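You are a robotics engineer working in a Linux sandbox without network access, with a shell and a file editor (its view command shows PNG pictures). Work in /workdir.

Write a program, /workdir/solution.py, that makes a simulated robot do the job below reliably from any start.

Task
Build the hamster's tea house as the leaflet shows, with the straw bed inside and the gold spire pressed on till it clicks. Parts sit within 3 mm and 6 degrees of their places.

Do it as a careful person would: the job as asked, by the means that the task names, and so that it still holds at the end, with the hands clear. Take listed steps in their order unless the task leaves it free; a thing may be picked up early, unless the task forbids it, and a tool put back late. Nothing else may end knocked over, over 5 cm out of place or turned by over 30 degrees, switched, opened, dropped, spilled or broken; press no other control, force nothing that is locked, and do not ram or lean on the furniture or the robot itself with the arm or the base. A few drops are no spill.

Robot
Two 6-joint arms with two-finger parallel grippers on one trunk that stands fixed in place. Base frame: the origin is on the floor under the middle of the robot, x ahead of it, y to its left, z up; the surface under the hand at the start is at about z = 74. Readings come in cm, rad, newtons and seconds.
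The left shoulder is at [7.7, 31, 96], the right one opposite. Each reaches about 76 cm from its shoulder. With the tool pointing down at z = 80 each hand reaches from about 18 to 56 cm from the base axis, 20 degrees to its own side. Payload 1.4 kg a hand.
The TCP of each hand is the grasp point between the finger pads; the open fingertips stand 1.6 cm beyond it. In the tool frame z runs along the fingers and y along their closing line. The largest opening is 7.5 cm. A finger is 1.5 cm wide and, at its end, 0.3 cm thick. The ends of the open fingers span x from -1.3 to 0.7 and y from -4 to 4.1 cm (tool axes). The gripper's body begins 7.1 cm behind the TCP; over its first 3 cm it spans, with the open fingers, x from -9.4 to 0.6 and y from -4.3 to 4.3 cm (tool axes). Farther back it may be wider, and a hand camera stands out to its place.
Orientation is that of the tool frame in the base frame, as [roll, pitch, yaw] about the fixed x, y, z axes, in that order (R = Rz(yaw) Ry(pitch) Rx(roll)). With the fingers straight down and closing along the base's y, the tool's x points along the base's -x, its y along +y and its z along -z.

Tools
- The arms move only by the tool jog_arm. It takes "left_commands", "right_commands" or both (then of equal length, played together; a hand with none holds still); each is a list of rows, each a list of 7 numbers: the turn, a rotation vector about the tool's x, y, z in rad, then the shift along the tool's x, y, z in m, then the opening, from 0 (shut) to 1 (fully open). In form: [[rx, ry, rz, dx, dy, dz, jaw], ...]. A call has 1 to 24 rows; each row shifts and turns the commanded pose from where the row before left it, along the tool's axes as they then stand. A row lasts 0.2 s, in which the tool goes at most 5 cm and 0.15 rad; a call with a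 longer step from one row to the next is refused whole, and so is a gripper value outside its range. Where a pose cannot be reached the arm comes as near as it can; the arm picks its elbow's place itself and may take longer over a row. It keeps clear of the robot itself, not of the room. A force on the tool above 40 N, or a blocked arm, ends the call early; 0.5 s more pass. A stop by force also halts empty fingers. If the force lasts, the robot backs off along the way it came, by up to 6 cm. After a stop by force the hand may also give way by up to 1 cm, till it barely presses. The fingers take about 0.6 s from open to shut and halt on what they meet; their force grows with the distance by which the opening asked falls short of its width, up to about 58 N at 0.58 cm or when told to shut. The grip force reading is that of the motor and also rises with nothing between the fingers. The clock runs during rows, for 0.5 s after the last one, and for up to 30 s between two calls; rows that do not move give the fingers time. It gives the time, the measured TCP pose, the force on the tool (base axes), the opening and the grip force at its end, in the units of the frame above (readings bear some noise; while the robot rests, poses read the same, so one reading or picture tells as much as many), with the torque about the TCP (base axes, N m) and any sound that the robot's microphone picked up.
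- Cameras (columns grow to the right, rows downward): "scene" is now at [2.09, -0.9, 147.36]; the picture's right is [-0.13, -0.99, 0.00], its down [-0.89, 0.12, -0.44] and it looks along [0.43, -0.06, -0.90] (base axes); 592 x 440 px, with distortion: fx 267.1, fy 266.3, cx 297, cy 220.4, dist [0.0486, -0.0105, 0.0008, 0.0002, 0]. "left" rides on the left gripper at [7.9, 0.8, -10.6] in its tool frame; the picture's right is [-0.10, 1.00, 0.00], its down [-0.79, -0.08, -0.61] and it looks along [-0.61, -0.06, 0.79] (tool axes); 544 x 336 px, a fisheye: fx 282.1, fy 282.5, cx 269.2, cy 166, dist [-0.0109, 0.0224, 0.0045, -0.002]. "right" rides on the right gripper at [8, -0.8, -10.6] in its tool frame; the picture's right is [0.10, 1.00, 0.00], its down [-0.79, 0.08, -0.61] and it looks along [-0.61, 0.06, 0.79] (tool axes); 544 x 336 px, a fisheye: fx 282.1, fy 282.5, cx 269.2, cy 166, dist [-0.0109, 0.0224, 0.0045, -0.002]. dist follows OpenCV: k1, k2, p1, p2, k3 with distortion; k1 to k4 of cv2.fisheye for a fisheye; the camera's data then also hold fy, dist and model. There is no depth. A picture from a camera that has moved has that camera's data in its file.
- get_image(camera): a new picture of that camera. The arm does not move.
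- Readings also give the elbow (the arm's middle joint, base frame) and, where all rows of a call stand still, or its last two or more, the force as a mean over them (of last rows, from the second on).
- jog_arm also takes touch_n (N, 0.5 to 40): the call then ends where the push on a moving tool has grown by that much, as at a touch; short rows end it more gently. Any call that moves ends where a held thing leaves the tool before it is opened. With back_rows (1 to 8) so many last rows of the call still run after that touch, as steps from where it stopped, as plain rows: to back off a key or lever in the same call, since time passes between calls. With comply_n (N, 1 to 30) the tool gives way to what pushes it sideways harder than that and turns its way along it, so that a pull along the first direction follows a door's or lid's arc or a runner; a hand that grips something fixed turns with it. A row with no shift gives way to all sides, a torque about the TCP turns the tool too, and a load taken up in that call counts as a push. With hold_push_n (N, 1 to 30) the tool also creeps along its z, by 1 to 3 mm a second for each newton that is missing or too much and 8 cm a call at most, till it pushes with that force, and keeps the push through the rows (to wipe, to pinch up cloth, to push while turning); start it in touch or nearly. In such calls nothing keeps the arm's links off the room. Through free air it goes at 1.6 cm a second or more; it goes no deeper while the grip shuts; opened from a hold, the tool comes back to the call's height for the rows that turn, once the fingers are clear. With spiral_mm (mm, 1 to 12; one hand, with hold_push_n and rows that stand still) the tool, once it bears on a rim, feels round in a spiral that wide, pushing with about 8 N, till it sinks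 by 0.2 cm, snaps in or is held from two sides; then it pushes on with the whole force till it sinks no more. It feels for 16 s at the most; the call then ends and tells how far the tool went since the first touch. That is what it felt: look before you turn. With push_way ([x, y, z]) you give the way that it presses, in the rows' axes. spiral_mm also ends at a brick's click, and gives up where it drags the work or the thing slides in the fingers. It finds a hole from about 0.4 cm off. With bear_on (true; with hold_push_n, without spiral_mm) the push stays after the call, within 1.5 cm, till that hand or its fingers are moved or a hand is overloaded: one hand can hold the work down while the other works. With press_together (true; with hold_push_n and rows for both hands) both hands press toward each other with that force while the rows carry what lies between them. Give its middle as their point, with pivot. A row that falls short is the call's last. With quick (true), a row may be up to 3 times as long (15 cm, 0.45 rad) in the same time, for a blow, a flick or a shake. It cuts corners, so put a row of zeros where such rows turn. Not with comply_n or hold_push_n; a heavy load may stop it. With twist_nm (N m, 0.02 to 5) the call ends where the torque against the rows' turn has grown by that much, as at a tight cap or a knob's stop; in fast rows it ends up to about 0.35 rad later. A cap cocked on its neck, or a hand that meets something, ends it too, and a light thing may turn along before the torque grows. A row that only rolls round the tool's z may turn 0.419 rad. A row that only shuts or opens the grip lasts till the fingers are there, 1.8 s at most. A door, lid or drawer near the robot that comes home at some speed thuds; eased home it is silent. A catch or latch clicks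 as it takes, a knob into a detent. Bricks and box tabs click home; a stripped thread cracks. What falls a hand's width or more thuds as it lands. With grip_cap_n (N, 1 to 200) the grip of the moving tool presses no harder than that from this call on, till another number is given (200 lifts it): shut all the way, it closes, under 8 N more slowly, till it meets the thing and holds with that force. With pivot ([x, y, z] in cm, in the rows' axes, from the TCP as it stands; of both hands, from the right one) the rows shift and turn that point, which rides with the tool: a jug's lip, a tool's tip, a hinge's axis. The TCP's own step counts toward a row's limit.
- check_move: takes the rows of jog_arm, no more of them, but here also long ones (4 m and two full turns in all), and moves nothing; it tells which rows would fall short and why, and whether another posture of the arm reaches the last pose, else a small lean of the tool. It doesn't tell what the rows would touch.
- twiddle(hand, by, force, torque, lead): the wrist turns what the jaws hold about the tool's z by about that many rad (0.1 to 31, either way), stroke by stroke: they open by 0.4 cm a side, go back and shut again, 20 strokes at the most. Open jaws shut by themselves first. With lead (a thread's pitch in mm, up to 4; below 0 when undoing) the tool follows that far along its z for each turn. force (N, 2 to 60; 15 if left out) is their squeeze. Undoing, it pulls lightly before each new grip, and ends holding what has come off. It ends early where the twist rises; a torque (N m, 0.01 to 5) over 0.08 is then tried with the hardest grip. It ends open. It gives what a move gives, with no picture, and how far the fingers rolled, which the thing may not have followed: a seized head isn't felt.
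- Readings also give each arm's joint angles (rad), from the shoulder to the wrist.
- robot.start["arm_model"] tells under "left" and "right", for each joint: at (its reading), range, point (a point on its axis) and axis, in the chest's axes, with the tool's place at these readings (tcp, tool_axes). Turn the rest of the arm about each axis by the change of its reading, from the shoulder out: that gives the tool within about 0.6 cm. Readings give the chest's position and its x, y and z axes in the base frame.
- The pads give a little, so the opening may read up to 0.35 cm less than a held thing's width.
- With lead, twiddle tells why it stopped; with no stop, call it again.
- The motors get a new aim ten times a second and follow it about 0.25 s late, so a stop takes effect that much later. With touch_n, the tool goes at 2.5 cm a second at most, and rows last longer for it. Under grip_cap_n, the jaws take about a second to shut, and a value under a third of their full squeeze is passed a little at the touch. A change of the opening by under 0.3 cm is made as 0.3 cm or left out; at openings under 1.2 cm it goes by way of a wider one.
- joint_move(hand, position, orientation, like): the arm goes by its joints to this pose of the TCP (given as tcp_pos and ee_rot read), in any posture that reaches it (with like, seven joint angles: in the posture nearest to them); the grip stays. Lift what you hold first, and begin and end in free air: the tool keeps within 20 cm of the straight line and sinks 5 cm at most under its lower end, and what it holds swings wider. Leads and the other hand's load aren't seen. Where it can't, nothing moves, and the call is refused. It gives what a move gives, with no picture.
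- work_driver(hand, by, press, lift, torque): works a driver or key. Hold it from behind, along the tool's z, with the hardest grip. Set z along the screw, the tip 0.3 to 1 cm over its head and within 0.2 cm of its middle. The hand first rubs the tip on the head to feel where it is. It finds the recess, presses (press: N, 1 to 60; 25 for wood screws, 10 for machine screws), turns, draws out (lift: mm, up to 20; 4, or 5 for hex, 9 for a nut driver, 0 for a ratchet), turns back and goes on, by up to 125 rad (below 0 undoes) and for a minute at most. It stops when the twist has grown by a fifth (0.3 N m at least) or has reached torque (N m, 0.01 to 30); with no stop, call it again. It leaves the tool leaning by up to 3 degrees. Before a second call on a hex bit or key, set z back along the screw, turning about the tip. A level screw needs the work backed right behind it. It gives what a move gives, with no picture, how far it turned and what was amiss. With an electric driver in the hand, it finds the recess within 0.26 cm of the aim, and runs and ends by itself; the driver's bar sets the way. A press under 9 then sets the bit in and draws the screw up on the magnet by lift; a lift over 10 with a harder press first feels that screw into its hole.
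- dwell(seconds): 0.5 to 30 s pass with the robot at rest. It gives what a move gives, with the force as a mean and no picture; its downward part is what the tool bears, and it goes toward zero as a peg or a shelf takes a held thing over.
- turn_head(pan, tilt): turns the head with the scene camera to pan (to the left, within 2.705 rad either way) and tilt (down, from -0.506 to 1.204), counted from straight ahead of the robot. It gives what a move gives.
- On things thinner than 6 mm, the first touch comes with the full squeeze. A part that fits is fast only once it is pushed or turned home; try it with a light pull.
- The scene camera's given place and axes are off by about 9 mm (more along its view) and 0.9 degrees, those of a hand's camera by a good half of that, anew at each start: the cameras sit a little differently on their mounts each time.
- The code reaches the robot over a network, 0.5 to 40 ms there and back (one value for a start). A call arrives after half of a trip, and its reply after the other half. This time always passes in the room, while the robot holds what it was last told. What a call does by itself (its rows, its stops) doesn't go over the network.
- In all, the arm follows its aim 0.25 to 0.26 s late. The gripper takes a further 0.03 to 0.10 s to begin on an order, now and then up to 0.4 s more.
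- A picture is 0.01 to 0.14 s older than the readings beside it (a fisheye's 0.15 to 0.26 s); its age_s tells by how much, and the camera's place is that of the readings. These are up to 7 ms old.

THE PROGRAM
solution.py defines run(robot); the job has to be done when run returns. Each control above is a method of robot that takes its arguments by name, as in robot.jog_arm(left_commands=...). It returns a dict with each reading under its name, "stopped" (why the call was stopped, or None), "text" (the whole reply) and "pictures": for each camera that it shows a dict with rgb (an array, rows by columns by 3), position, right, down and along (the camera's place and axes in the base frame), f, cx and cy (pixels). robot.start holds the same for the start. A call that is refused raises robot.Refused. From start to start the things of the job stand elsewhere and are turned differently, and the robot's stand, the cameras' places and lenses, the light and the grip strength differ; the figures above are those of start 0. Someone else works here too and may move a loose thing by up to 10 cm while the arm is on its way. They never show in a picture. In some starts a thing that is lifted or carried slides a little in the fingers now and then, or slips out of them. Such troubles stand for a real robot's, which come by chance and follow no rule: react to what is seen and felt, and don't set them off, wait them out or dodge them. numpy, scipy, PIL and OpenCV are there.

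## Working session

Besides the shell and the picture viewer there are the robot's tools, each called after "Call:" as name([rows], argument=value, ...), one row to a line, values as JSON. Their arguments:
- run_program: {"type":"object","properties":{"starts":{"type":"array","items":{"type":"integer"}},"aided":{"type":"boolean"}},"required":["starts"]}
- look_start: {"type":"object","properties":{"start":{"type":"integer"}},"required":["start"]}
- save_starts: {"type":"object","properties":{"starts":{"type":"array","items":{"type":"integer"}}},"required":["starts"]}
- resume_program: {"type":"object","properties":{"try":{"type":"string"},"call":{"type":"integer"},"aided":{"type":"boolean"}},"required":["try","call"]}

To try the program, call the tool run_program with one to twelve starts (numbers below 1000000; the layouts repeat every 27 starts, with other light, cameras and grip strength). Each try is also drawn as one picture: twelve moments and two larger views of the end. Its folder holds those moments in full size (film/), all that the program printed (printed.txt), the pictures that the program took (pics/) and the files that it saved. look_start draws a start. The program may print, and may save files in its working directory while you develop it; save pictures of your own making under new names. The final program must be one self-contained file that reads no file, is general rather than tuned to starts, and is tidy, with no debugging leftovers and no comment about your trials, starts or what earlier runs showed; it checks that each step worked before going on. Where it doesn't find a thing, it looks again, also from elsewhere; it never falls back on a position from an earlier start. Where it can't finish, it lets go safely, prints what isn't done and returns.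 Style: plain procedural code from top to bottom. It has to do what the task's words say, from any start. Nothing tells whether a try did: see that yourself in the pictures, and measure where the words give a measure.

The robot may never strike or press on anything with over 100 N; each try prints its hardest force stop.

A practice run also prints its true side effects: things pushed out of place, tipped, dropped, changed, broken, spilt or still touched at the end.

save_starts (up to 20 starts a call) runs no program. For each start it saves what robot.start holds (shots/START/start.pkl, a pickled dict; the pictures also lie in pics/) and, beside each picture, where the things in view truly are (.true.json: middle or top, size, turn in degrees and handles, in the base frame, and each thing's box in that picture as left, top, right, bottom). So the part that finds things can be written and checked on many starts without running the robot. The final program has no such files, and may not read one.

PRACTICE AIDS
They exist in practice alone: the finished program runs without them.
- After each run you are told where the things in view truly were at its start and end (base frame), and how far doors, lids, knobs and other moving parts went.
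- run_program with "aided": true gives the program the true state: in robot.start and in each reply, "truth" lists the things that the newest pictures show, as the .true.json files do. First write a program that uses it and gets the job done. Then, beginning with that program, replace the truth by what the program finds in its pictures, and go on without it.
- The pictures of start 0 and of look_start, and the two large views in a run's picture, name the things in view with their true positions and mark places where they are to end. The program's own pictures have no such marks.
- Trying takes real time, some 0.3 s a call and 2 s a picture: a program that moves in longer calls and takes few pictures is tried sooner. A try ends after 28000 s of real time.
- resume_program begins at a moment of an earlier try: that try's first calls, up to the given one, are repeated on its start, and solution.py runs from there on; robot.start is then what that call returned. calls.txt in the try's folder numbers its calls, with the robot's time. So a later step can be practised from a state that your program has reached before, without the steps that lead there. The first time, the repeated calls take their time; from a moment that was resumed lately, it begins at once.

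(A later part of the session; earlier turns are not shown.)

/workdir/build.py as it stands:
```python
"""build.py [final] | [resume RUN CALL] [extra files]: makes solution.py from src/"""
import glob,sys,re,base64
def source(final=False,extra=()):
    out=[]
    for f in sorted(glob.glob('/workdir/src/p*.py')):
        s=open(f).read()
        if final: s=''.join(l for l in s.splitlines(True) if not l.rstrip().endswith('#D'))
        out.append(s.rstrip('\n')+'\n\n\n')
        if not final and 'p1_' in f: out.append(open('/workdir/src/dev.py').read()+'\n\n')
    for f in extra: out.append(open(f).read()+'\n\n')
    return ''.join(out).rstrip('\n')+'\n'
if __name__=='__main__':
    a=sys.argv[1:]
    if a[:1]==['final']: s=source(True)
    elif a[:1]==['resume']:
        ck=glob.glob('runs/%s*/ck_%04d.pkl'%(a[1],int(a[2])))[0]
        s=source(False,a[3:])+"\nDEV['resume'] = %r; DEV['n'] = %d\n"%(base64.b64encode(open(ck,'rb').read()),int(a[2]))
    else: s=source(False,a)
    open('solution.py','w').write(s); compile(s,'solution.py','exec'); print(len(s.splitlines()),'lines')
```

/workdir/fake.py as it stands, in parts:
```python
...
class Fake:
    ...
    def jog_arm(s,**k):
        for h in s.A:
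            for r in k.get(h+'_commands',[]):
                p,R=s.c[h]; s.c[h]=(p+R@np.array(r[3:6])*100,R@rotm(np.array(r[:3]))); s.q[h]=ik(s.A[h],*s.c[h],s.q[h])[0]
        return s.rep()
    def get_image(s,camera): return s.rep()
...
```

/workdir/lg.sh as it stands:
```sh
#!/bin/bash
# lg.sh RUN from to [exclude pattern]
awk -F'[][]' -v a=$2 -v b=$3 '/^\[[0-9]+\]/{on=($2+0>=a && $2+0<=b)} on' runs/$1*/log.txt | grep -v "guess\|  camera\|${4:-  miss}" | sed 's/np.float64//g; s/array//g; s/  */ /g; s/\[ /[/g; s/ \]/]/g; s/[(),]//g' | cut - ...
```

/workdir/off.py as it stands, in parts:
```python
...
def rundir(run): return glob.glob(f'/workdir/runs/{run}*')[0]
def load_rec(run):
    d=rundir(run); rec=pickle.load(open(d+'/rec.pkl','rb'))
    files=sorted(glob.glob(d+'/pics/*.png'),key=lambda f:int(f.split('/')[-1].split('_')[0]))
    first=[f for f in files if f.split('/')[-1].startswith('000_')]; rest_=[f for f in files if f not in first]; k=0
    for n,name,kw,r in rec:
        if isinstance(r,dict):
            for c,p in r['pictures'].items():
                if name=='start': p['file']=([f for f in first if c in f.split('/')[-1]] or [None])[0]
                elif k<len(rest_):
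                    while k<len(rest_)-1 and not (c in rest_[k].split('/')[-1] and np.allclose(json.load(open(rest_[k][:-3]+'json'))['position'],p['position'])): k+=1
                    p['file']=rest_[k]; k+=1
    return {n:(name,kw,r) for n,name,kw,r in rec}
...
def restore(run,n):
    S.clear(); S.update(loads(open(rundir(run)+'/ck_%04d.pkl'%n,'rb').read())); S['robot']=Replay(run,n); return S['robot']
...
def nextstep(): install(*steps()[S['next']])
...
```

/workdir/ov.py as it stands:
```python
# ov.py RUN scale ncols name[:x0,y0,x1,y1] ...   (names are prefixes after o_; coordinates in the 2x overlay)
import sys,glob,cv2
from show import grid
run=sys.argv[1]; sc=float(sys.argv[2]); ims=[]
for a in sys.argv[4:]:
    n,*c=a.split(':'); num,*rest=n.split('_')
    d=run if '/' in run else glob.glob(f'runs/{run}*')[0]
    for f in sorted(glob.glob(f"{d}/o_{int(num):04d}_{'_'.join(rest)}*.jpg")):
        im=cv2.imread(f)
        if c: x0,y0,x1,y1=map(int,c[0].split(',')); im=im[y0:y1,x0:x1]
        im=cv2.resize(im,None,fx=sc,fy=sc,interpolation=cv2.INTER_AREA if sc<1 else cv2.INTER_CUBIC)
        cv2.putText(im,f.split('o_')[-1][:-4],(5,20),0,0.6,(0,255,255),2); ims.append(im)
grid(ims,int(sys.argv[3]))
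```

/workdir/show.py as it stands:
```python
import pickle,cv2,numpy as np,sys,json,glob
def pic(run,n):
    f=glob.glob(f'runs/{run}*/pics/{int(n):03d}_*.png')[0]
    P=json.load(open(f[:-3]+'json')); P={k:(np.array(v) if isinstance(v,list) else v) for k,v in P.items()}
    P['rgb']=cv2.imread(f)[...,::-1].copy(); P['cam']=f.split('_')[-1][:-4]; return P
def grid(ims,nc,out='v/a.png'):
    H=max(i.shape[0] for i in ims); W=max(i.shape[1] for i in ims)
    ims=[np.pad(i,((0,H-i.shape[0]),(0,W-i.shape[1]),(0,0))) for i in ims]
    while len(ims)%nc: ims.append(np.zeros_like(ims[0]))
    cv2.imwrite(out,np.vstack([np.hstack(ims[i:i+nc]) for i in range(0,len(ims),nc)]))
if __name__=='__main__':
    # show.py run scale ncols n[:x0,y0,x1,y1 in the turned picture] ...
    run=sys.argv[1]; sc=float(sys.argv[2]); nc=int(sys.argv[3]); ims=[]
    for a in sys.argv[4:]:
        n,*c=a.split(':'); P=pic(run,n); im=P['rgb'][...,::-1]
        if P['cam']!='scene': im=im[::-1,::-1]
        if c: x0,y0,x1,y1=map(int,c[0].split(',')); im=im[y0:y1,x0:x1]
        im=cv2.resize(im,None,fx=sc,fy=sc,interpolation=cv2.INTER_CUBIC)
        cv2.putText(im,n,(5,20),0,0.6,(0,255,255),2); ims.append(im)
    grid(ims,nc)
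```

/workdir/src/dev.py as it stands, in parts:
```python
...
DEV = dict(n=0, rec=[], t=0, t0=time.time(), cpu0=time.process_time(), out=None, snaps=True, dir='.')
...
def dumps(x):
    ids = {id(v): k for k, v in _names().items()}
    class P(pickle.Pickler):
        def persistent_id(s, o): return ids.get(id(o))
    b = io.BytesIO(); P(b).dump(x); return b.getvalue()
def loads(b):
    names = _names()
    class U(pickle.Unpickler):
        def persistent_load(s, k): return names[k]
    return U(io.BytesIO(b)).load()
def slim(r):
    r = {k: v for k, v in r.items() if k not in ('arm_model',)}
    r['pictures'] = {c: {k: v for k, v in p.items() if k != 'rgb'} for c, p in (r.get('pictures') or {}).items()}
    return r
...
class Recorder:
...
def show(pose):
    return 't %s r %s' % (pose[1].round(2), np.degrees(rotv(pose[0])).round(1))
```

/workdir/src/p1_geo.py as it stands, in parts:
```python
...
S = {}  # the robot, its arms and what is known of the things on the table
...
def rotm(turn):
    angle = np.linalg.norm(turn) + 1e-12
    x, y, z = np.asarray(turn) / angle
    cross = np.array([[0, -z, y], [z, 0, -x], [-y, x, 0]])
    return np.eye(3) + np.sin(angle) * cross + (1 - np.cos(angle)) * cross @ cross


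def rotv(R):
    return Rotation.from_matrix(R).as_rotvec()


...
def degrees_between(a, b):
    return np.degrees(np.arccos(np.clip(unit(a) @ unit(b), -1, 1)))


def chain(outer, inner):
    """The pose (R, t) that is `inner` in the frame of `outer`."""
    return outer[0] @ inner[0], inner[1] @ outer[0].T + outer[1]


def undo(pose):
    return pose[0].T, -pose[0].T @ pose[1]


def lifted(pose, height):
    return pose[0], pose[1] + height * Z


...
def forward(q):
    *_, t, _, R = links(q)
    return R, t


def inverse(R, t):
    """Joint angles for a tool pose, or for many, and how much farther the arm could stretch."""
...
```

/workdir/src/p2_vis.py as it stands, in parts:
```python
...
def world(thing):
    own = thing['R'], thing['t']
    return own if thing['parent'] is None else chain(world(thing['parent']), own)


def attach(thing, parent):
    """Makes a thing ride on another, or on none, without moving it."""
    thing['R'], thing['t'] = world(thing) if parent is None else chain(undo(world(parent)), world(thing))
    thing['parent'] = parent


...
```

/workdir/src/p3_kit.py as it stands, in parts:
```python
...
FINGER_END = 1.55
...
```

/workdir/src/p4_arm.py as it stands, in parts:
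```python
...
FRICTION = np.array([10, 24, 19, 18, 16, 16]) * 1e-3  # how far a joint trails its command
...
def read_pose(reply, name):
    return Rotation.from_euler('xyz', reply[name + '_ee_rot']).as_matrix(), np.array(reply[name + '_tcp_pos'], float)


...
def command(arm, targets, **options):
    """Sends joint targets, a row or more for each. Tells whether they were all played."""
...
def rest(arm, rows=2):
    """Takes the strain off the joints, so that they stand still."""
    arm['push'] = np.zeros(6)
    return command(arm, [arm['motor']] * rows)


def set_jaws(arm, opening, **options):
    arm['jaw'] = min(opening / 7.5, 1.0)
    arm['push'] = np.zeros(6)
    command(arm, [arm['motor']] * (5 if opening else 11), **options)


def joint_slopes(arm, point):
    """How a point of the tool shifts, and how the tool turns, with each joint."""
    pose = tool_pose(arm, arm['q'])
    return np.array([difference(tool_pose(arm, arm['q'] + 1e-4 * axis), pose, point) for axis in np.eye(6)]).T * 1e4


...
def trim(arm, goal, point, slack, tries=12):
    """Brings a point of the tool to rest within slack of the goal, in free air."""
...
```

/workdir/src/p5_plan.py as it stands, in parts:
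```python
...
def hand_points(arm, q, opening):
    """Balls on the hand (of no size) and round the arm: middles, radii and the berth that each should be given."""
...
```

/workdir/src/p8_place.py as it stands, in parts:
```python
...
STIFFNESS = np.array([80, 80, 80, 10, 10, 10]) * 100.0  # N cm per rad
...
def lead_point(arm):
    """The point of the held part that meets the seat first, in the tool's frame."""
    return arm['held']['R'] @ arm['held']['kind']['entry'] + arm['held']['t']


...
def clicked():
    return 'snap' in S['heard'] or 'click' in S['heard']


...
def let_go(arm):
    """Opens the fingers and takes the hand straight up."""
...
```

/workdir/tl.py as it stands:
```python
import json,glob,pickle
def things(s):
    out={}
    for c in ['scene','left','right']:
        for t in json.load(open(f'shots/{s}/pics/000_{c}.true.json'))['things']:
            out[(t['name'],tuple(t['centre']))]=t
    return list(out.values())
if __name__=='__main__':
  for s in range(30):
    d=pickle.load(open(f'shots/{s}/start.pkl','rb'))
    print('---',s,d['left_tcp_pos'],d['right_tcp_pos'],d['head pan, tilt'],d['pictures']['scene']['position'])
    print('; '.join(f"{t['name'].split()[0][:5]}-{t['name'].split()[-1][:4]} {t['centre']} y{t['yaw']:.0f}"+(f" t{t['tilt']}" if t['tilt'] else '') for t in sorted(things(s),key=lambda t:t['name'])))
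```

```bash
cd /workdir && grep -l "press" runs/*/log.txt | while read f; do echo "$f: $(grep -c '  press' $f) $(grep '  press\|blocked' $f | tail -40 | awk '/blocked/{printf "B "} /  press/{printf "%s:%s%s ", $3, $(NF-1), ($NF=="True"?"*":"")}')"; done; grep -n "lower\|heard" runs/018_start59/log.txt | tail -12 | cut -c1-150
```

```text
runs/016_start3/log.txt: 30 6:0.1, 10:0.0, 14:1.9, 18:1.6, 22:2.4, B 26:0.9, 6:0.6, 10:-0.3, 14:-2.2, 18:-0.4, 22:-0.7, B 26:1.4, 6:0.1, 10:-2.0, 14:-0.1, 18:0.4, 22:-0.2, B 26:0.8, 6:-0.5, 10:-1.0, 14:-0.3, 18:-0.4, 22:-0.9, B 26:2.1, 6:1.1, 10:-0.6, 14:-1.3, 18:0.5, 22:-0.6, B 26:2.1, 
runs/016_start4/log.txt: 73 26:-1.9, 30:-1.9, B 34:-0.7, 6:0.3, 10:-0.1, 14:1.1, 18:-0.7, 22:-0.8, 26:-0.6, 30:-0.3, B 34:-1.2, 6:1.9, 10:0.7, 14:0.2, 18:-1.4, 22:-0.2, 26:-2.8, 30:-0.9, 34:-1.2, 38:-0.4, 6:-1.2, 10:-1.6, 14:-1.3, 18:0.3, 22:0.2, 26:-0.7, 30:-0.5, B 34:1.1, 6:-1.6, 10:-1.9, 14:-1.7, 18:-0.8, 22:-1.3, 26:-2.8, 30:-0.9, B 34:-1.1, 
runs/017_start30/log.txt: 3 5:8.7] 8:14.2] 11:15.0]* 
runs/018_start61/log.txt: 8 5:8.7] 8:14.0] 11:13.8] 14:17.9] 17:20.4] 20:24.0] 23:25.7] 26:30.0]* 
runs/018_start66/log.txt: 6 5:10.8] 8:13.3] 11:16.3] 14:17.1] 17:19.3] 20:22.3]* 
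runs/018_start67/log.txt: 33 11:16.1] 14:18.4] 17:20.1] 20:25.4] 23:27.0] 26:29.6] B 29:0.9] B 32:1.0] B 35:1.9] 5:8.7] 8:11.2] 11:15.6] 14:17.5] 17:20.1] 20:23.9] 23:26.0] 26:31.0] B 29:1.6] B 32:1.8] B 35:0.5] 5:7.3] 8:11.6] 11:16.6] 14:19.2] 17:21.1] 20:23.1] 23:25.8] 26:31.5] B 29:2.1] B 32:1.0] B 35:0.8] 
1962:[1025]   lower 1.25 [-0.12  0.1  -1.25 -0.28  0.4   0.09] F [-1.1, 0.9, -1.6]
1964:[1026]   lower 1.08 [ 0.09 -0.04 -1.08 -0.71 -0.23  0.1 ] F [-6.3, 4.3, -3.2]
1966:[1027]   lower 0.97 [-0.12  0.03 -0.97 -0.79 -0.04  0.04] F [5.4, -3.7, 1.9]
1968:[1028]   lower 0.92 [-0.01  0.08 -0.92 -0.75 -0.51  0.07] F [-6.0, 3.9, -3.2]
1970:[1029]   lower 0.92 [-0.06  0.04 -0.92 -0.95 -0.47  0.05] F [-6.9, 4.0, -3.7]
1972:[1030]   lower 1.02 [-0.15  0.1  -1.02 -0.9  -0.36  0.05] F [0.9, -0.2, -0.2]
1974:[1031]   lower 0.93 [ 0.   -0.01 -0.93 -1.2  -0.79  0.05] F [-5.3, 4.6, -3.0]
1976:[1032]   lower 0.87 [ 0.03 -0.04 -0.87 -1.29 -0.92  0.05] F [1.9, -0.7, 0.3]
1978:[1033]   lower 0.58 [ 0.02 -0.03 -0.58 -1.49 -1.21  0.05] F [-3.4, 2.4, -2.0]
1980:[1034]   lower 0.14 [-0.06  0.01 -0.14 -0.57  0.21  0.04] F [7.1, -6.0, 3.3]
1982:[1035]   lower -0.06 [-0.01 -0.03  0.06 -0.67  0.07  0.04] F [-7.6, 5.0, -1.4]
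1988:[1038] lowered -0.00 [ 0.06  0.01  0.   -0.84  0.04  0.07]
```

```bash
cd /workdir && cat > /tmp/pr.py <<'E'
from off import *
for run in ('016_start3','016_start4','017_start30','018_start61','018_start66','018_start67','018_start59'):
    rec=pickle.load(open(rundir(run)+'/rec.pkl','rb'))
    print(run, [(n,r['heard']) for n,name,kw,r in rec if isinstance(r,dict) and r.get('heard')])
    aim={}; shown=0; prev=None
    for n,name,kw,r in rec:
        if not isinstance(r,dict): continue
        for h,s in (('left',1),('right',-1)):
            foot=np.array([6,30*s,96.])
            if h+'_tcp_pos' not in r: continue
            R,t=read_pose(r,h); t=t-foot
            if name=='start' or name=='joint_move' and kw['hand']==h: aim[h]=(R,t) if name=='start' else (Rotation.from_euler('xyz',kw['orientation']).as_matrix(),np.array(kw['position'])-foot)
            if name=='jog_arm' and h+'_commands' in kw:
                R0,t0=aim[h]
                for row in kw[h+'_commands']:
                    row=np.round(row,4); R0,t0=R0@rotm(row[:3]),t0+R0@row[3:6]*100
                aim[h]=R0,t0
                F=np.array(r[h+'_contact_force'])
                if F[2]>21 or r['stopped']:
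                    if shown<14: print(n,h,'F',F,'dq',((inverse(R0,t0)[0]-inverse(R,t)[0])*1e3).round(),'dt %.1f dr %.2f'%(np.linalg.norm(t0-t),np.linalg.norm(rotv(R0@R.T))),'lean %.0f'%degrees_between(R[:,2],-Z),'z %.2f'%(t[2]+96),(r['stopped'] or '')[:60]); shown+=1
                if r['stopped']: aim[h]=R,t
E
PYTHONPATH=/workdir python3 /tmp/pr.py
```

```text
Traceback (most recent call last):
  File "/tmp/pr.py", line 1, in <module>
    from off import *
  File "/workdir/off.py", line 3, in <module>
    exec(compile(build.source(),'sol','exec'))
    ~~~~^^^^^^^^^^^^^^^^^^^^^^^^^^^^^^^^^^^^^^
  File "sol", line 6, in <module>
    DEV['dir']='/workdir/v'; DEV['snaps']=False
    ~~~^^^^^^^
ModuleNotFoundError: No module named 'cv2'
```

```bash
cd /workdir && echo $PYTHONPATH; cp /tmp/pr.py pr.py; python3 pr.py
```

```text
016_start3 [(1504, 'snap')]
1504 left F [-2.3  2.4 23.5] dq [   1.  143.  103.   98. -314.    5.] dt 14.3 dr 0.46 lean 33 z 92.59 
1505 left F [ 0.1 -0.3  4.5] dq [   0.  187.  126.  113. -387.    4.] dt 17.9 dr 0.57 lean 34 z 93.59 stopped in row 3 (left hand): the arm was blocked (hand on s
1532 left F [ 0.5 -0.7 25.1] dq [  -0.  152.   95.  103. -328.   12.] dt 14.8 dr 0.48 lean 36 z 92.54 
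1533 left F [ 0.9 -0.7  3.9] dq [  -3.  187.  120.  119. -407.    8.] dt 18.2 dr 0.58 lean 37 z 93.53 stopped in row 3 (left hand): the arm was blocked (hand on s
1565 left F [-1.5  0.4 21.6] dq [   2.  128.   78.   90. -275.    1.] dt 12.5 dr 0.40 lean 37 z 93.12 
1566 left F [-0.5 -0.2 24.4] dq [   1.  149.   93.  107. -333.   12.] dt 14.7 dr 0.48 lean 37 z 92.78 
1567 left F [ 0.1 -0.9  3.2] dq [  -0.  191.  114.  123. -408.   11.] dt 18.1 dr 0.59 lean 38 z 93.77 stopped in row 3 (left hand): the arm was blocked (hand on s
1612 left F [ 0.3 -0.4 21.4] dq [   0.  127.   77.   91. -284.   -9.] dt 12.5 dr 0.41 lean 39 z 93.06 
1613 left F [ 0.2 -0.9 26.1] dq [   1.  150.   96.  103. -344.    4.] dt 14.9 dr 0.49 lean 39 z 92.89 
1614 left F [-0.3 -0.9  5. ] dq [  -1.  183.  118.  119. -419.    9.] dt 18.1 dr 0.59 lean 40 z 93.69 stopped in row 3 (left hand): the arm was blocked (hand on s
1645 left F [ 0.  -0.6 24.2] dq [   1.  152.   93.  110. -331.   10.] dt 14.8 dr 0.48 lean 37 z 92.89 
1646 left F [-1.2  0.1  3.1] dq [   0.  183.  123.  123. -407.    8.] dt 18.0 dr 0.59 lean 38 z 93.77 stopped in row 3 (left hand): the arm was blocked (hand on s
1970 left F [ 4.3 -3.4 24.4] dq [   7.  102.   57. -205.   38.  -22.] dt 7.0 dr 0.06 lean 24 z 86.63 
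1973 left F [ 1.  -1.   2.1] dq [  -5.   39.    9. -163.   35.   -8.] dt 4.3 dr 0.12 lean 27 z 81.88 stopped in row 11 (left hand): the held thing left the tool;
016_start4 [(1145, 'snap')]
1146 left F [ 1.   0.3 22. ] dq [  -4.  103.   70.  -78. -259.   10.] dt 9.2 dr 0.27 lean 36 z 94.17 
1147 left F [ 0.6  1.1 25.9] dq [  -3.  123.   72.  -88. -312.   13.] dt 10.7 dr 0.33 lean 37 z 93.89 
1148 left F [ 2.6 -1.3 29.2] dq [  -4.  135.   88. -100. -362.   13.] dt 12.1 dr 0.38 lean 36 z 93.42 
1149 left F [ 2.3 -2.1 34.6] dq [  -4.  155.  100. -122. -417.   14.] dt 13.8 dr 0.43 lean 36 z 93.06 
1150 left F [-0.5  0.   3.5] dq [  -6.  195.  126. -155. -488.   15.] dt 16.8 dr 0.51 lean 37 z 94.14 stopped in row 3 (left hand): the arm was blocked (hand on s
1187 left F [ 0.4 -0.9 22.3] dq [   1.  107.   63.  -74. -253.    9.] dt 9.0 dr 0.27 lean 35 z 93.83 
1188 left F [-0.7  1.2 25.7] dq [   1.  125.   72.  -92. -302.    7.] dt 10.5 dr 0.32 lean 35 z 93.61 
1189 left F [ 1.1 -0.4 30. ] dq [   0.  136.   85. -107. -355.   10.] dt 11.9 dr 0.37 lean 35 z 93.19 
1190 left F [ 1.9 -1.8 34.8] dq [   0.  162.   96. -128. -405.   11.] dt 13.7 dr 0.42 lean 35 z 93.06 
1191 left F [0.  0.  3.8] dq [   1.  199.  116. -153. -475.    8.] dt 16.4 dr 0.50 lean 36 z 94.10 stopped in row 3 (left hand): the arm was blocked (hand on s
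1213 left F [ 1.1 -0.2 22. ] dq [  -1.  106.   70.  -73. -247.    9.] dt 9.1 dr 0.27 lean 34 z 93.83 
1214 left F [-0.2  1.9 25.2] dq [   1.  127.   72.  -83. -299.   10.] dt 10.5 dr 0.32 lean 34 z 93.64 
1215 left F [ 1.  -2.5 29.7] dq [  -0.  137.   90. -100. -349.   12.] dt 11.9 dr 0.37 lean 34 z 93.27 
1216 left F [ 0.6 -0.1 32.8] dq [   0.  161.   98. -115. -399.   12.] dt 13.6 dr 0.42 lean 33 z 93.06 
017_start30 [(1081, 'snap')]
018_start61 [(1151, 'snap')]
1149 left F [ 0.5 -0.9 24. ] dq [  1. 140. 101. 175.  -4.  -0.] dt 12.2 dr 0.42 lean 27 z 92.73 
1150 left F [ 0.9 -1.2 25.7] dq [  1. 151. 113. 196.  -2.   2.] dt 13.3 dr 0.46 lean 26 z 92.22 
1151 left F [ 1.1  0.1 30. ] dq [ -1. 176. 119. 218.  -2.   0.] dt 14.7 dr 0.51 lean 26 z 91.95 
018_start66 [(1215, 'snap')]
1215 right F [ 0.3 -0.4 22.3] dq [ -1. 122.  83.  55. 102.   1.] dt 8.2 dr 0.28 lean 5 z 92.56 
018_start67 []
1499 left F [ 2.1  0.3 25.4] dq [ -1. 135.  89.  91. 292.   2.] dt 13.1 dr 0.43 lean 39 z 92.66 
1500 left F [ 3.3 -0.2 27. ] dq [ -0. 149.  96. 105. 333.   2.] dt 14.5 dr 0.48 lean 39 z 92.30 
1501 left F [ 2.  -0.2 29.6] dq [ -1. 167. 108. 114. 377.   3.] dt 16.2 dr 0.54 lean 39 z 92.09 
1502 left F [ 0.2 -0.7  4.1] dq [  0. 205. 127. 128. 437.   7.] dt 19.2 dr 0.63 lean 40 z 93.37 stopped in row 2 (left hand): the arm was blocked (hand on s
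1504 left F [ 0.1 -0.6  4.7] dq [  0. 204. 130. 145. 462.   5.] dt 19.6 dr 0.66 lean 40 z 93.37 stopped in row 6 (left hand): the arm was blocked (hand on s
1506 left F [0.3 0.  4. ] dq [ -1. 225. 132. 166. 502.   5.] dt 21.0 dr 0.72 lean 40 z 93.29 stopped in row 6 (left hand): the arm was blocked (hand on s
1555 left F [ 0.7 -0.1 23.9] dq [  1. 137.  87.  89. 297.   2.] dt 13.2 dr 0.43 lean 40 z 92.68 
1556 left F [ 0.6 -0.3 26. ] dq [ -1. 144.  98.  99. 340.   3.] dt 14.4 dr 0.48 lean 39 z 92.22 
1557 left F [ 1.9 -0.9 31. ] dq [  0. 168. 108. 106. 381.   5.] dt 16.2 dr 0.54 lean 39 z 92.06 
1558 left F [-0.7  1.1  3.5] dq [ -1. 204. 127. 118. 440.  10.] dt 19.1 dr 0.63 lean 40 z 93.28 stopped in row 2 (left hand): the arm was blocked (hand on s
1560 left F [0.6 0.2 3.9] dq [  0. 204. 126. 140. 467.  11.] dt 19.5 dr 0.66 lean 41 z 93.27 stopped in row 6 (left hand): the arm was blocked (hand on s
1562 left F [1.4 0.2 4.3] dq [ -1. 220. 135. 154. 509.   9.] dt 20.9 dr 0.72 lean 41 z 93.17 stopped in row 6 (left hand): the arm was blocked (hand on s
1602 left F [-0.1  0.  21.1] dq [ -2. 119.  76.  84. 249.   0.] dt 11.5 dr 0.37 lean 38 z 92.78 
1603 left F [-2.8 -0.6 23.1] dq [ -0. 137.  85. 100. 291.   1.] dt 13.1 dr 0.43 lean 38 z 92.67 
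018_start59 [(1034, 'snap')]
```

```bash
cd /workdir && cat > mkck.py <<'E'
# mkck.py RUN CK STOP : replays from checkpoint CK to call STOP and saves the state as a checkpoint
from off import *
run,ck,stop=sys.argv[1],int(sys.argv[2]),int(sys.argv[3])
r=restore(run,ck); r.rec={n:v for n,v in r.rec.items() if n<=stop}
try: nextstep()
except Diverged as e: print('ended',e)
st={k:v for k,v in S.items() if k not in('robot','views')}; st['reply']=slim(st['reply'])
open(rundir(run)+'/ck_%04d.pkl'%stop,'wb').write(dumps(st))
for a in S['arms']: print(a['name'],show(world(a['tool'])),a['held'] is not None and show(world(a['held'])))
E
time python3 mkck.py 018_start67 1378 1493
cat > x5.py <<'E'
def run(robot):
    robot = Recorder(robot); S.update(loads(base64.b64decode(DEV['resume']))); S['robot'] = robot
    arm = S['arms'][0]
    def say(r): print(r['t'], r['left_tcp_pos'], r['left_ee_rot'], r['left_contact_force'], r['stopped'], r.get('heard'), r['text'].split('head pan')[1][22:300])
    way = (-Z @ world(arm['tool'])[0]).round(3).tolist()
    say(robot.dwell(seconds=0.5))
    for push in (10, 20, 30, 30):
        try: r = robot.jog_arm(left_commands=[[0, 0, 0, 0, 0, 0, 0]] * 24, hold_push_n=push, push_way=way, bear_on=True); say(r)
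        except robot.Refused as e: print('refused', e); break
        if r.get('heard'): break
    robot.get_image(camera='right')
E
python3 build.py resume 018_start67 1493 x5.py
```

```text
ended (1494, 'jog_arm')
left t [ 1.51  0.86 17.73] r [ 105.5 -105.1   35.8] t [ 1.51 -0.03 16.06] r [ -0.6   0.1 -89.9]
right t [-11.14  -6.47  24.78] r [-33.7 123.9  17.2] False
1948 lines
real	1m23.926s
user	1m40.040s
sys	0m0.840s
```

Call:
resume_program(try="018_start67", call=1493)

```text
start 67: the program ran to its end; ended at 1920 s after 6 calls; force stops 0; side effects: house top is still touched; house spire is still touched; picture: runs/019_start67/film.png
truly, at the start (base frame, cm): straw bed block middle [37.5, 18.5, 76.3], turned -23.0 degrees; grooved corner post middle [59.1, 24.0, 80.3], turned -90.0 degrees; grooved corner post middle [59.1, 29.8, 80.3], turned -90.0 degrees; grooved corner post middle [59.1, 35.6, 80.3], turned -90.0 degrees; grooved corner post middle [59.1, 41.4, 80.3], turned -90.0 degrees; paper-paned wall middle [52.5, 36.0, 79.2], turned -90.0 degrees; round-window wall middle [39.1, 28.5, 79.2], turned -90.0 degrees; round-window wall middle [39.1, 39.5, 79.2], turned -90.0 degrees; doorway wall middle [46.5, 27.5, 79.2], turned -90.0 degrees; wide lower roof middle [53.5, -14.0, 77.1], turned -90.0 degrees; red upper storey middle [44.7, -35.2, 76.8], turned 55.0 degrees; pointed top roof middle [39.1, -12.1, 78.2], turned 21.0 degrees; veranda railing middle [44.8, -26.5, 77.5], turned -90.0 degrees; veranda railing middle [39.3, -26.5, 77.5], turned -90.0 degrees; gold roof spire middle [62.5, 4.5, 76.4], turned 69.0 degrees
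truly, at the end (base frame, cm): straw bed block middle [48.8, 5.9, 77.5], turned -90.0 degrees; grooved corner post middle [45.2, -0.5, 80.8], turned -91.0 degrees; grooved corner post middle [54.0, 11.5, 82.2], turned -93.0 degrees; grooved corner post middle [44.5, 12.2, 81.3], turned -92.0 degrees; paper-paned wall middle [53.6, 5.0, 81.2], turned 88.0 degrees; round-window wall middle [49.4, -0.4, 80.7], turned 2.0 degrees; round-window wall middle [49.5, 12.5, 79.8], turned -171.0 degrees; doorway wall middle [44.6, 5.8, 80.5], turned -86.0 degrees; wide lower roof middle [50.0, 3.9, 85.8], turned -90.0 degrees; red upper storey middle [50.1, 3.6, 87.3], turned 180.0 degrees; pointed top roof middle [50.3, 3.1, 90.8], turned 0.0 degrees; veranda railing middle [40.7, 10.9, 77.7], turned -90.0 degrees; veranda railing middle [40.7, 0.9, 77.7], turned -90.0 degrees; gold roof spire middle [50.2, 2.7, 94.3], turned 62.0 degrees; tea house floor middle [47.4, 5.9, 76.4], turned -90.0 degrees; tea house kit board middle [47.3, 6.0, 75.4], turned -90.0 degrees
1898.6 [48.83, 6.78, 93.62] [3.142, -0.694, -1.592] [-0.5, 0.8, 0.2] None None ]
1903.9 [49.22, 6.13, 93.45] [-3.079, -0.784, -1.644] [-1.7, 3.9, 10.1] None None ]
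1909.2 [49.72, 5.47, 93.41] [-3.011, -0.917, -1.714] [-4.5, 8.8, 19.6] None None ]
1914.6 [50.1, 4.34, 92.87] [-2.92, -1.087, -1.836] [-8.6, 9.3, 28.4] None None ]
1919.9 [50.37, 4.05, 92.88] [-2.843, -1.128, -1.918] [-10.4, 8.9, 30.5] None None ]
```

```bash
cd /workdir && cat > x5.py <<'E'
def run(robot):
    robot = Recorder(robot); S.update(loads(base64.b64decode(DEV['resume']))); S['robot'] = robot
    arm = S['arms'][0]
    for force in [5, 10, 15, 20, 24] + list(np.arange(25, 42, 0.5)):
        give = -force * joint_slopes(arm, lead_point(arm))[2] / STIFFNESS
        q = arm['motor'] + give + np.clip(give, -FRICTION, FRICTION)
        ok = command(arm, [q]); r = S['reply']
        print(force, r['left_tcp_pos'], r['left_contact_force'], ((q - arm['motor']) * 1e3).round(), '%.1f' % np.linalg.norm(forward(q)[1] - forward(arm['motor'])[1]), S['heard'].replace('None', ''))
        if not ok or clicked(): break
    rest(arm)
E
python3 build.py resume 018_start67 1493 x5.py
```

```text
1947 lines
```

Call:
resume_program(try="018_start67", call=1493)

```text
start 67: the program ran to its end; ended at 1908 s after 13 calls; force stops 0; side effects: house top is still touched; house spire is still touched; picture: runs/020_start67/film.png
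truly, at the start (base frame, cm): straw bed block middle [37.5, 18.5, 76.3], turned -23.0 degrees; grooved corner post middle [59.1, 24.0, 80.3], turned -90.0 degrees; grooved corner post middle [59.1, 29.8, 80.3], turned -90.0 degrees; grooved corner post middle [59.1, 35.6, 80.3], turned -90.0 degrees; grooved corner post middle [59.1, 41.4, 80.3], turned -90.0 degrees; paper-paned wall middle [52.5, 36.0, 79.2], turned -90.0 degrees; round-window wall middle [39.1, 28.5, 79.2], turned -90.0 degrees; round-window wall middle [39.1, 39.5, 79.2], turned -90.0 degrees; doorway wall middle [46.5, 27.5, 79.2], turned -90.0 degrees; wide lower roof middle [53.5, -14.0, 77.1], turned -90.0 degrees; red upper storey middle [44.7, -35.2, 76.8], turned 55.0 degrees; pointed top roof middle [39.1, -12.1, 78.2], turned 21.0 degrees; veranda railing middle [44.8, -26.5, 77.5], turned -90.0 degrees; veranda railing middle [39.3, -26.5, 77.5], turned -90.0 degrees; gold roof spire middle [62.5, 4.5, 76.4], turned 69.0 degrees
truly, at the end (base frame, cm): straw bed block middle [48.7, 5.9, 77.5], turned -90.0 degrees; grooved corner post middle [53.0, 0.6, 80.5], turned -90.0 degrees; grooved corner post middle [44.6, 0.5, 80.5], turned -90.0 degrees; grooved corner post middle [44.5, 11.4, 80.5], turned -90.0 degrees; doorway wall middle [44.6, 5.9, 80.4], turned -90.0 degrees; wide lower roof middle [48.8, 5.9, 84.8], turned -90.0 degrees; red upper storey middle [48.8, 5.9, 86.4], turned -179.0 degrees; pointed top roof middle [48.8, 5.9, 89.9], turned 1.0 degrees; veranda railing middle [40.6, 11.0, 77.7], turned -90.0 degrees; veranda railing middle [40.6, 1.0, 77.7], turned -90.0 degrees; gold roof spire middle [48.8, 5.9, 93.4], turned 59.0 degrees; tea house floor middle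 [47.3, 6.0, 76.4], turned -90.0 degrees; tea house kit board middle [47.3, 6.0, 75.4], turned -90.0 degrees; tea house leaflet middle [75.3, 8.2, 87.3], turned -90.0 degrees
5 [48.82, 6.95, 93.33] [0.8, 0.4, 7.1] [-1. 50. 34. 35. 76. -1.] 4.6 
10 [48.75, 7.02, 93.19] [-0.1, -0.4, 11.5] [ -0.  79.  55.  51. 152.   0.] 7.6 
15 [48.69, 7.07, 92.97] [1.3, -0.3, 19.5] [ -0. 109.  63.  82. 223.  -0.] 10.3 
20 [48.58, 7.11, 92.7] [2.2, 0.5, 24.2] [  0. 136.  83.  96. 292.   1.] 13.0 
24 [48.48, 7.06, 92.17] [1.1, 0.2, 25.9] [  2. 147. 106. 104. 347.   5.] 14.9 
25.0 [48.52, 7.11, 92.12] [2.7, -0.2, 30.4] [ -1. 164. 106. 105. 361.   4.] 15.7 
25.5 [48.49, 7.1, 92.07] [0.3, 0.3, 29.1] [  0. 169. 104. 110. 369.   6.] 16.0 
26.0 [48.47, 7.09, 92.05] [-1.4, -0.3, 29.0] [ -0. 171. 106. 112. 378.   6.] 16.3 
26.5 [48.5, 7.15, 92.04] [0.7, -0.8, 30.2] [ -1. 174. 111. 110. 381.   4.] 16.6 
27.0 [48.5, 7.16, 92.03] [-1.4, -0.3, 30.3] [ -0. 177. 110. 114. 389.   3.] 16.8 
27.5 [48.82, 6.82, 93.59] [-1.0, 0.5, 1.5] [ -0. 198. 126. 120. 424.   7.] 18.6
```

```bash
cd /workdir && ls runs/018_start66/o_12[01]*; ls runs/018_start61/o_114*; ls runs/018_start59/o_103*; python3 ov.py 018_start67 0.6 2 1493 1512; ./lg.sh 018_start66 1195 1230 "  miss\|widen\|follow\|look " 170
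```

```text
runs/018_start66/o_1209_0.jpg
runs/018_start66/o_1209_1.jpg
runs/018_start61/o_1143_0.jpg
runs/018_start61/o_1143_1.jpg
runs/018_start59/o_1038_0.jpg
runs/018_start59/o_1038_1.jpg
[1195] lower 0.99 [-0.07 -0.01 -0.99 -0.24 0.16 -0.04] F [-0.2 0.6 -0.5]
[1196] lower 0.76 [-0.02 0.02 -0.76 -0.02 -0.18 -0.05] F [2.5 0.1 0.8]
[1197] lower 0.55 [-0.01 0.03 -0.55 0.15 -0.42 -0.05] F [-0.5 -0.7 0.5]
[1198] lower 0.38 [0. 0.05 -0.38 0.3 -0.6 -0.05] F [-2.3 -2.0 1.8]
[1199] lower 0.34 [0. 0.05 -0.34 0.32 -0.64 -0.04] F [-2.0 -1.7 2.3]
[1200] lower 0.33 [0.01 0.05 -0.33 0.34 -0.66 -0.04] F [-1.4 -1.4 1.6]
[1201] lower 0.32 [0.01 0.05 -0.32 0.34 -0.67 -0.04] F [-2.9 -1.3 1.8]
[1202] lower 0.31 [-0.01 0.04 -0.31 0.33 -0.64 -0.04] F [-1.1 -1.7 3.0]
[1203] lower 0.31 [-0.02 0.04 -0.31 0.31 -0.62 -0.04] F [-4.5 -1.9 1.9]
[1204] lower 0.28 [-0.02 0.04 -0.28 0.33 -0.65 -0.04] F [-6.2 -3.8 3.2]
[1205] lower 0.26 [-0.06 0.06 -0.26 0.47 -0.59 -0.04] F [-4.4 -3.3 3.6]
[1209] part spire 0.79 [-0. -0. -0. -0. 0.27 0.] t [1.58 -0.1 16.35] r [-0.6 0. -29.7]
[1209] lowered 0.35 [-0.12 0.06 -0.35 0.57 -0.2 -0.1]
[1210] press 5 0.34 [-0.09 0.04 -0.34 0.51 -0.3 -0.1] F [1.5 1.7 10.8] False
[1211] press 8 0.34 [-0.02 0.09 -0.34 0.62 -0.47 -0.13] F [1.7 1.9 13.3] False
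[1212] press 11 0.27 [0.07 0.15 -0.27 0.79 -0.73 -0.13] F [2.4 1.4 16.3] False
[1213] press 14 0.16 [0.14 0.17 -0.16 0.88 -0.97 -0.14] F [0.1 0.2 17.1] False
[1214] press 17 0.12 [0.18 0.19 -0.12 0.97 -1.11 -0.12] F [0.3 0.1 19.3] False
[1215] press 20 -0.20 [0.24 0.23 0.2 1.23 -1.5 -0.12] F [0.3 -0.4 22.3] True
[1222] part spire 0.82 [-0.04 0.04 -0.06 -0.07 -0.22 -0.04] t [1.42 -0. 15.94] r [-0. -0.3 -29.8]
[1222] placed 0.82 [0.04 -0.04 0.06 0.07 0.22 0.04]
[1226] ===== end robot t 1596.00 real 3213.14 cpu 251.63
```

View /workdir/v/a.png

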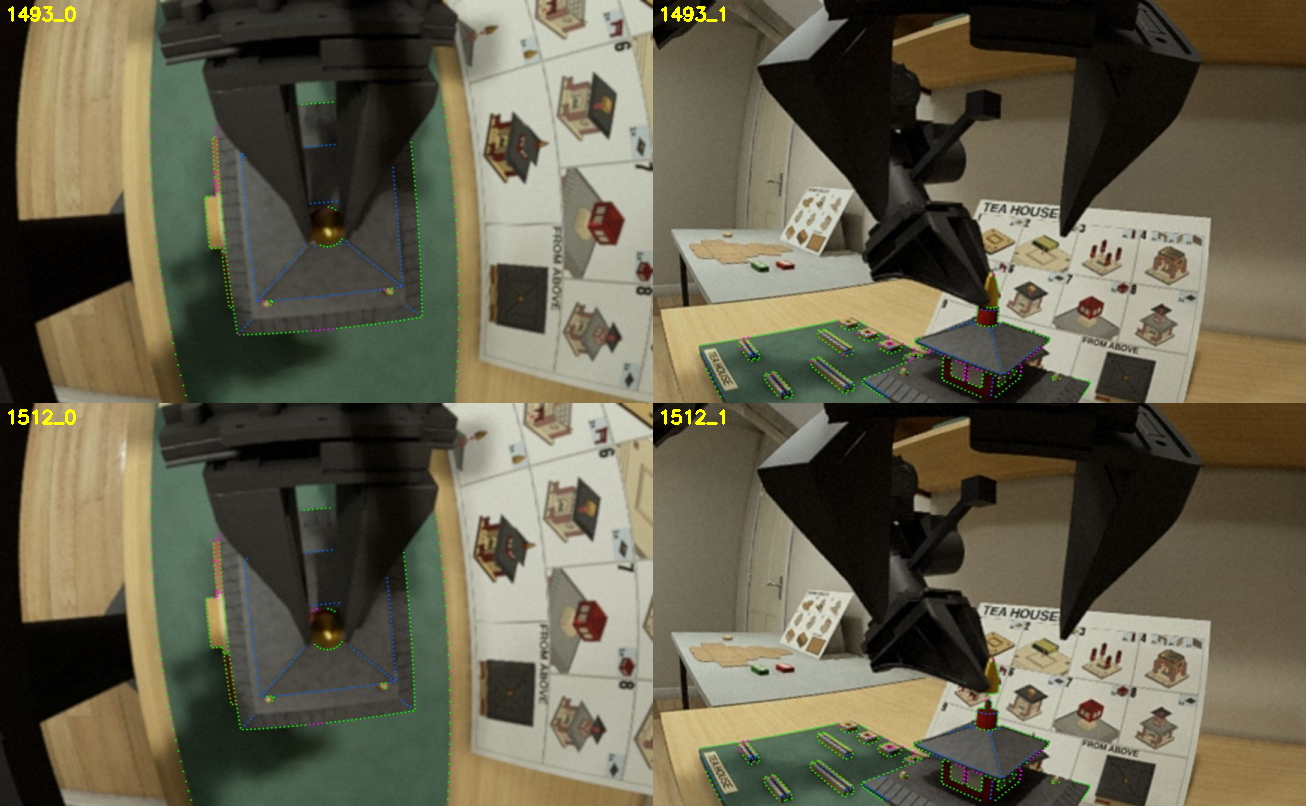

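```bash
cd /workdir && cat > zm.py <<'E'
# zm.py scale ncols RUN:call:cx,cy,half ...  raw picture crops (coordinates in the 1x turned picture)
from off import *
ims=[]; recs={}
for a in sys.argv[3:]:
    run,n,c=a.split(':'); cx,cy,h=map(int,c.split(','))
    if run not in recs: recs[run]=load_rec(run)
    (cam,p),=recs[run][int(n)][2]['pictures'].items(); im=cv2.imread(p['file'])
    if cam!='scene': im=im[::-1,::-1]
    im=np.pad(im,((h,h),(h,h),(0,0)))[cy:cy+2*h,cx:cx+2*h]
    im=cv2.resize((255*(im/255.)**0.7).astype('u1'),None,fx=float(sys.argv[1]),fy=float(sys.argv[1]),interpolation=cv2.INTER_CUBIC)
    cv2.putText(im,a,(5,20),0,0.5,(0,255,255),1); ims.append(im)
grid(ims,int(sys.argv[2]))
E
python3 zm.py 7 2 018_start67:1493:272,245,40 018_start67:1512:272,235,40
```

```text
(no output)
```

View /workdir/v/a.png

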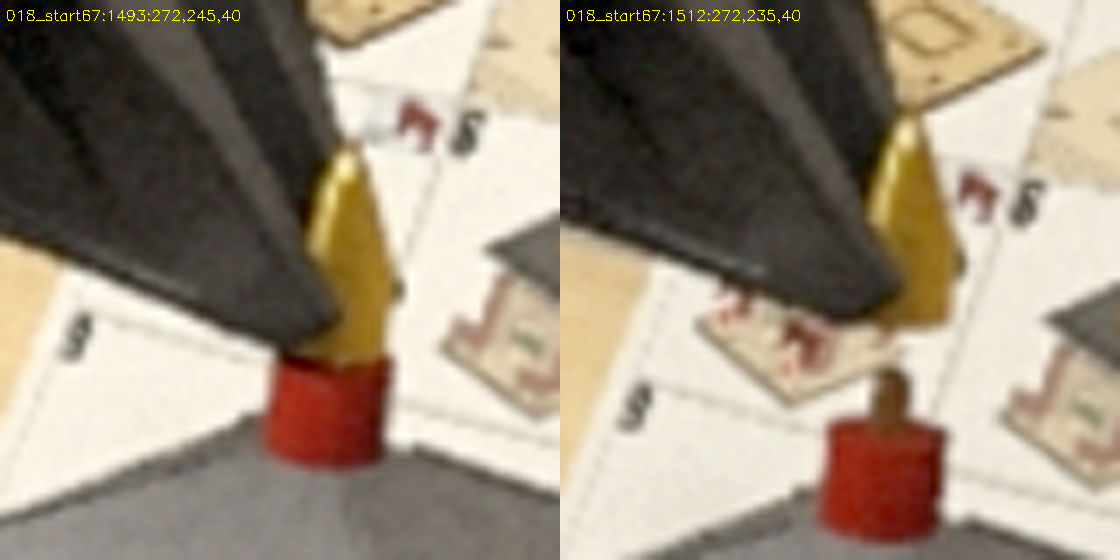

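```bash
cd /workdir && cat > x5.py <<'E'
def run(robot):
    robot = Recorder(robot); S.update(loads(base64.b64decode(DEV['resume']))); S['robot'] = robot
    arm = S['arms'][0]; part = arm['held']
    low = lambda: chain(undo(world(part)), (np.eye(3), hand_points(arm, arm['q'], arm['gap'])[0]))[1][:, 2].min()
    print('low', low())
    arm['held'] = None; attach(part, None); rest(arm)
    goal = lifted(world(arm['tool']), 0.65 - low())
    set_jaws(arm, 2.3)
    trim(arm, goal, FINGER_END * Z, (0.08, 0.1, 2, 2))
    set_jaws(arm, 0); attach(part, arm['tool']); arm['held'] = part
    print('low', low(), 'gap', arm['gap'], DEV['n'])
    robot.get_image(camera='right')
    for force in range(3, 27, 2):
        give = -force * joint_slopes(arm, lead_point(arm))[2] / STIFFNESS
        q = arm['motor'] + give + np.clip(give, -FRICTION, FRICTION)
        ok = command(arm, [q] * 2); r = S['reply']
        print(force, r['left_tcp_pos'], r['left_contact_force'], arm['gap'], S['heard'].replace('None', ''))
        if not ok or clicked(): break
    rest(arm); robot.get_image(camera='right')
    let_go(arm)
E
python3 build.py resume 018_start67 1493 x5.py
```

```text
1957 lines
```

Call:
resume_program(try="018_start67", call=1493)

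```text
start 67: the program ran to its end; ended at 1917 s after 18 calls; force stops 0; side effects: none; picture: runs/021_start67/film.png
truly, at the start (base frame, cm): straw bed block middle [37.5, 18.5, 76.3], turned -23.0 degrees; grooved corner post middle [59.1, 24.0, 80.3], turned -90.0 degrees; grooved corner post middle [59.1, 29.8, 80.3], turned -90.0 degrees; grooved corner post middle [59.1, 35.6, 80.3], turned -90.0 degrees; grooved corner post middle [59.1, 41.4, 80.3], turned -90.0 degrees; paper-paned wall middle [52.5, 36.0, 79.2], turned -90.0 degrees; round-window wall middle [39.1, 28.5, 79.2], turned -90.0 degrees; round-window wall middle [39.1, 39.5, 79.2], turned -90.0 degrees; doorway wall middle [46.5, 27.5, 79.2], turned -90.0 degrees; wide lower roof middle [53.5, -14.0, 77.1], turned -90.0 degrees; red upper storey middle [44.7, -35.2, 76.8], turned 55.0 degrees; pointed top roof middle [39.1, -12.1, 78.2], turned 21.0 degrees; veranda railing middle [44.8, -26.5, 77.5], turned -90.0 degrees; veranda railing middle [39.3, -26.5, 77.5], turned -90.0 degrees; gold roof spire middle [62.5, 4.5, 76.4], turned 69.0 degrees
truly, at the end (base frame, cm): straw bed block middle [48.7, 5.9, 77.5], turned -90.0 degrees; grooved corner post middle [53.0, 0.6, 80.5], turned -90.0 degrees; grooved corner post middle [44.6, 0.6, 80.5], turned -90.0 degrees; grooved corner post middle [44.5, 11.4, 80.5], turned -90.0 degrees; doorway wall middle [44.6, 5.9, 80.4], turned -90.0 degrees; wide lower roof middle [48.7, 5.9, 84.8], turned -90.0 degrees; red upper storey middle [48.7, 5.9, 86.4], turned -180.0 degrees; pointed top roof middle [48.7, 5.8, 89.9], turned 0.0 degrees; veranda railing middle [40.6, 10.9, 77.7], turned -90.0 degrees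; veranda railing middle [40.6, 1.0, 77.7], turned -90.0 degrees; gold roof spire middle [48.7, 5.8, 93.2], turned 54.0 degrees; tea house floor middle [47.3, 6.0, 76.4], turned -90.0 degrees; tea house kit board middle [47.3, 6.0, 75.4], turned -90.0 degrees; tea house leaflet middle [75.3, 8.2, 87.3], turned -90.0 degrees
low -0.44157682722376634
low 0.5955257415769815 gap 1.32 1499
3 [48.69, 6.84, 94.3] [1.2, -0.1, 4.9] 1.32 
5 [48.67, 6.84, 94.15] [3.5, -0.5, 8.6] 1.32 
7 [48.61, 6.87, 94.1] [1.7, -0.2, 11.0] 1.32 
9 [48.58, 6.85, 94.04] [2.2, 0.9, 12.8] 1.32 
11 [48.55, 6.82, 93.96] [3.7, 1.1, 16.0] 1.32 
13 [48.53, 6.87, 93.79] [1.1, 0.9, 17.3] 1.32 snap
```

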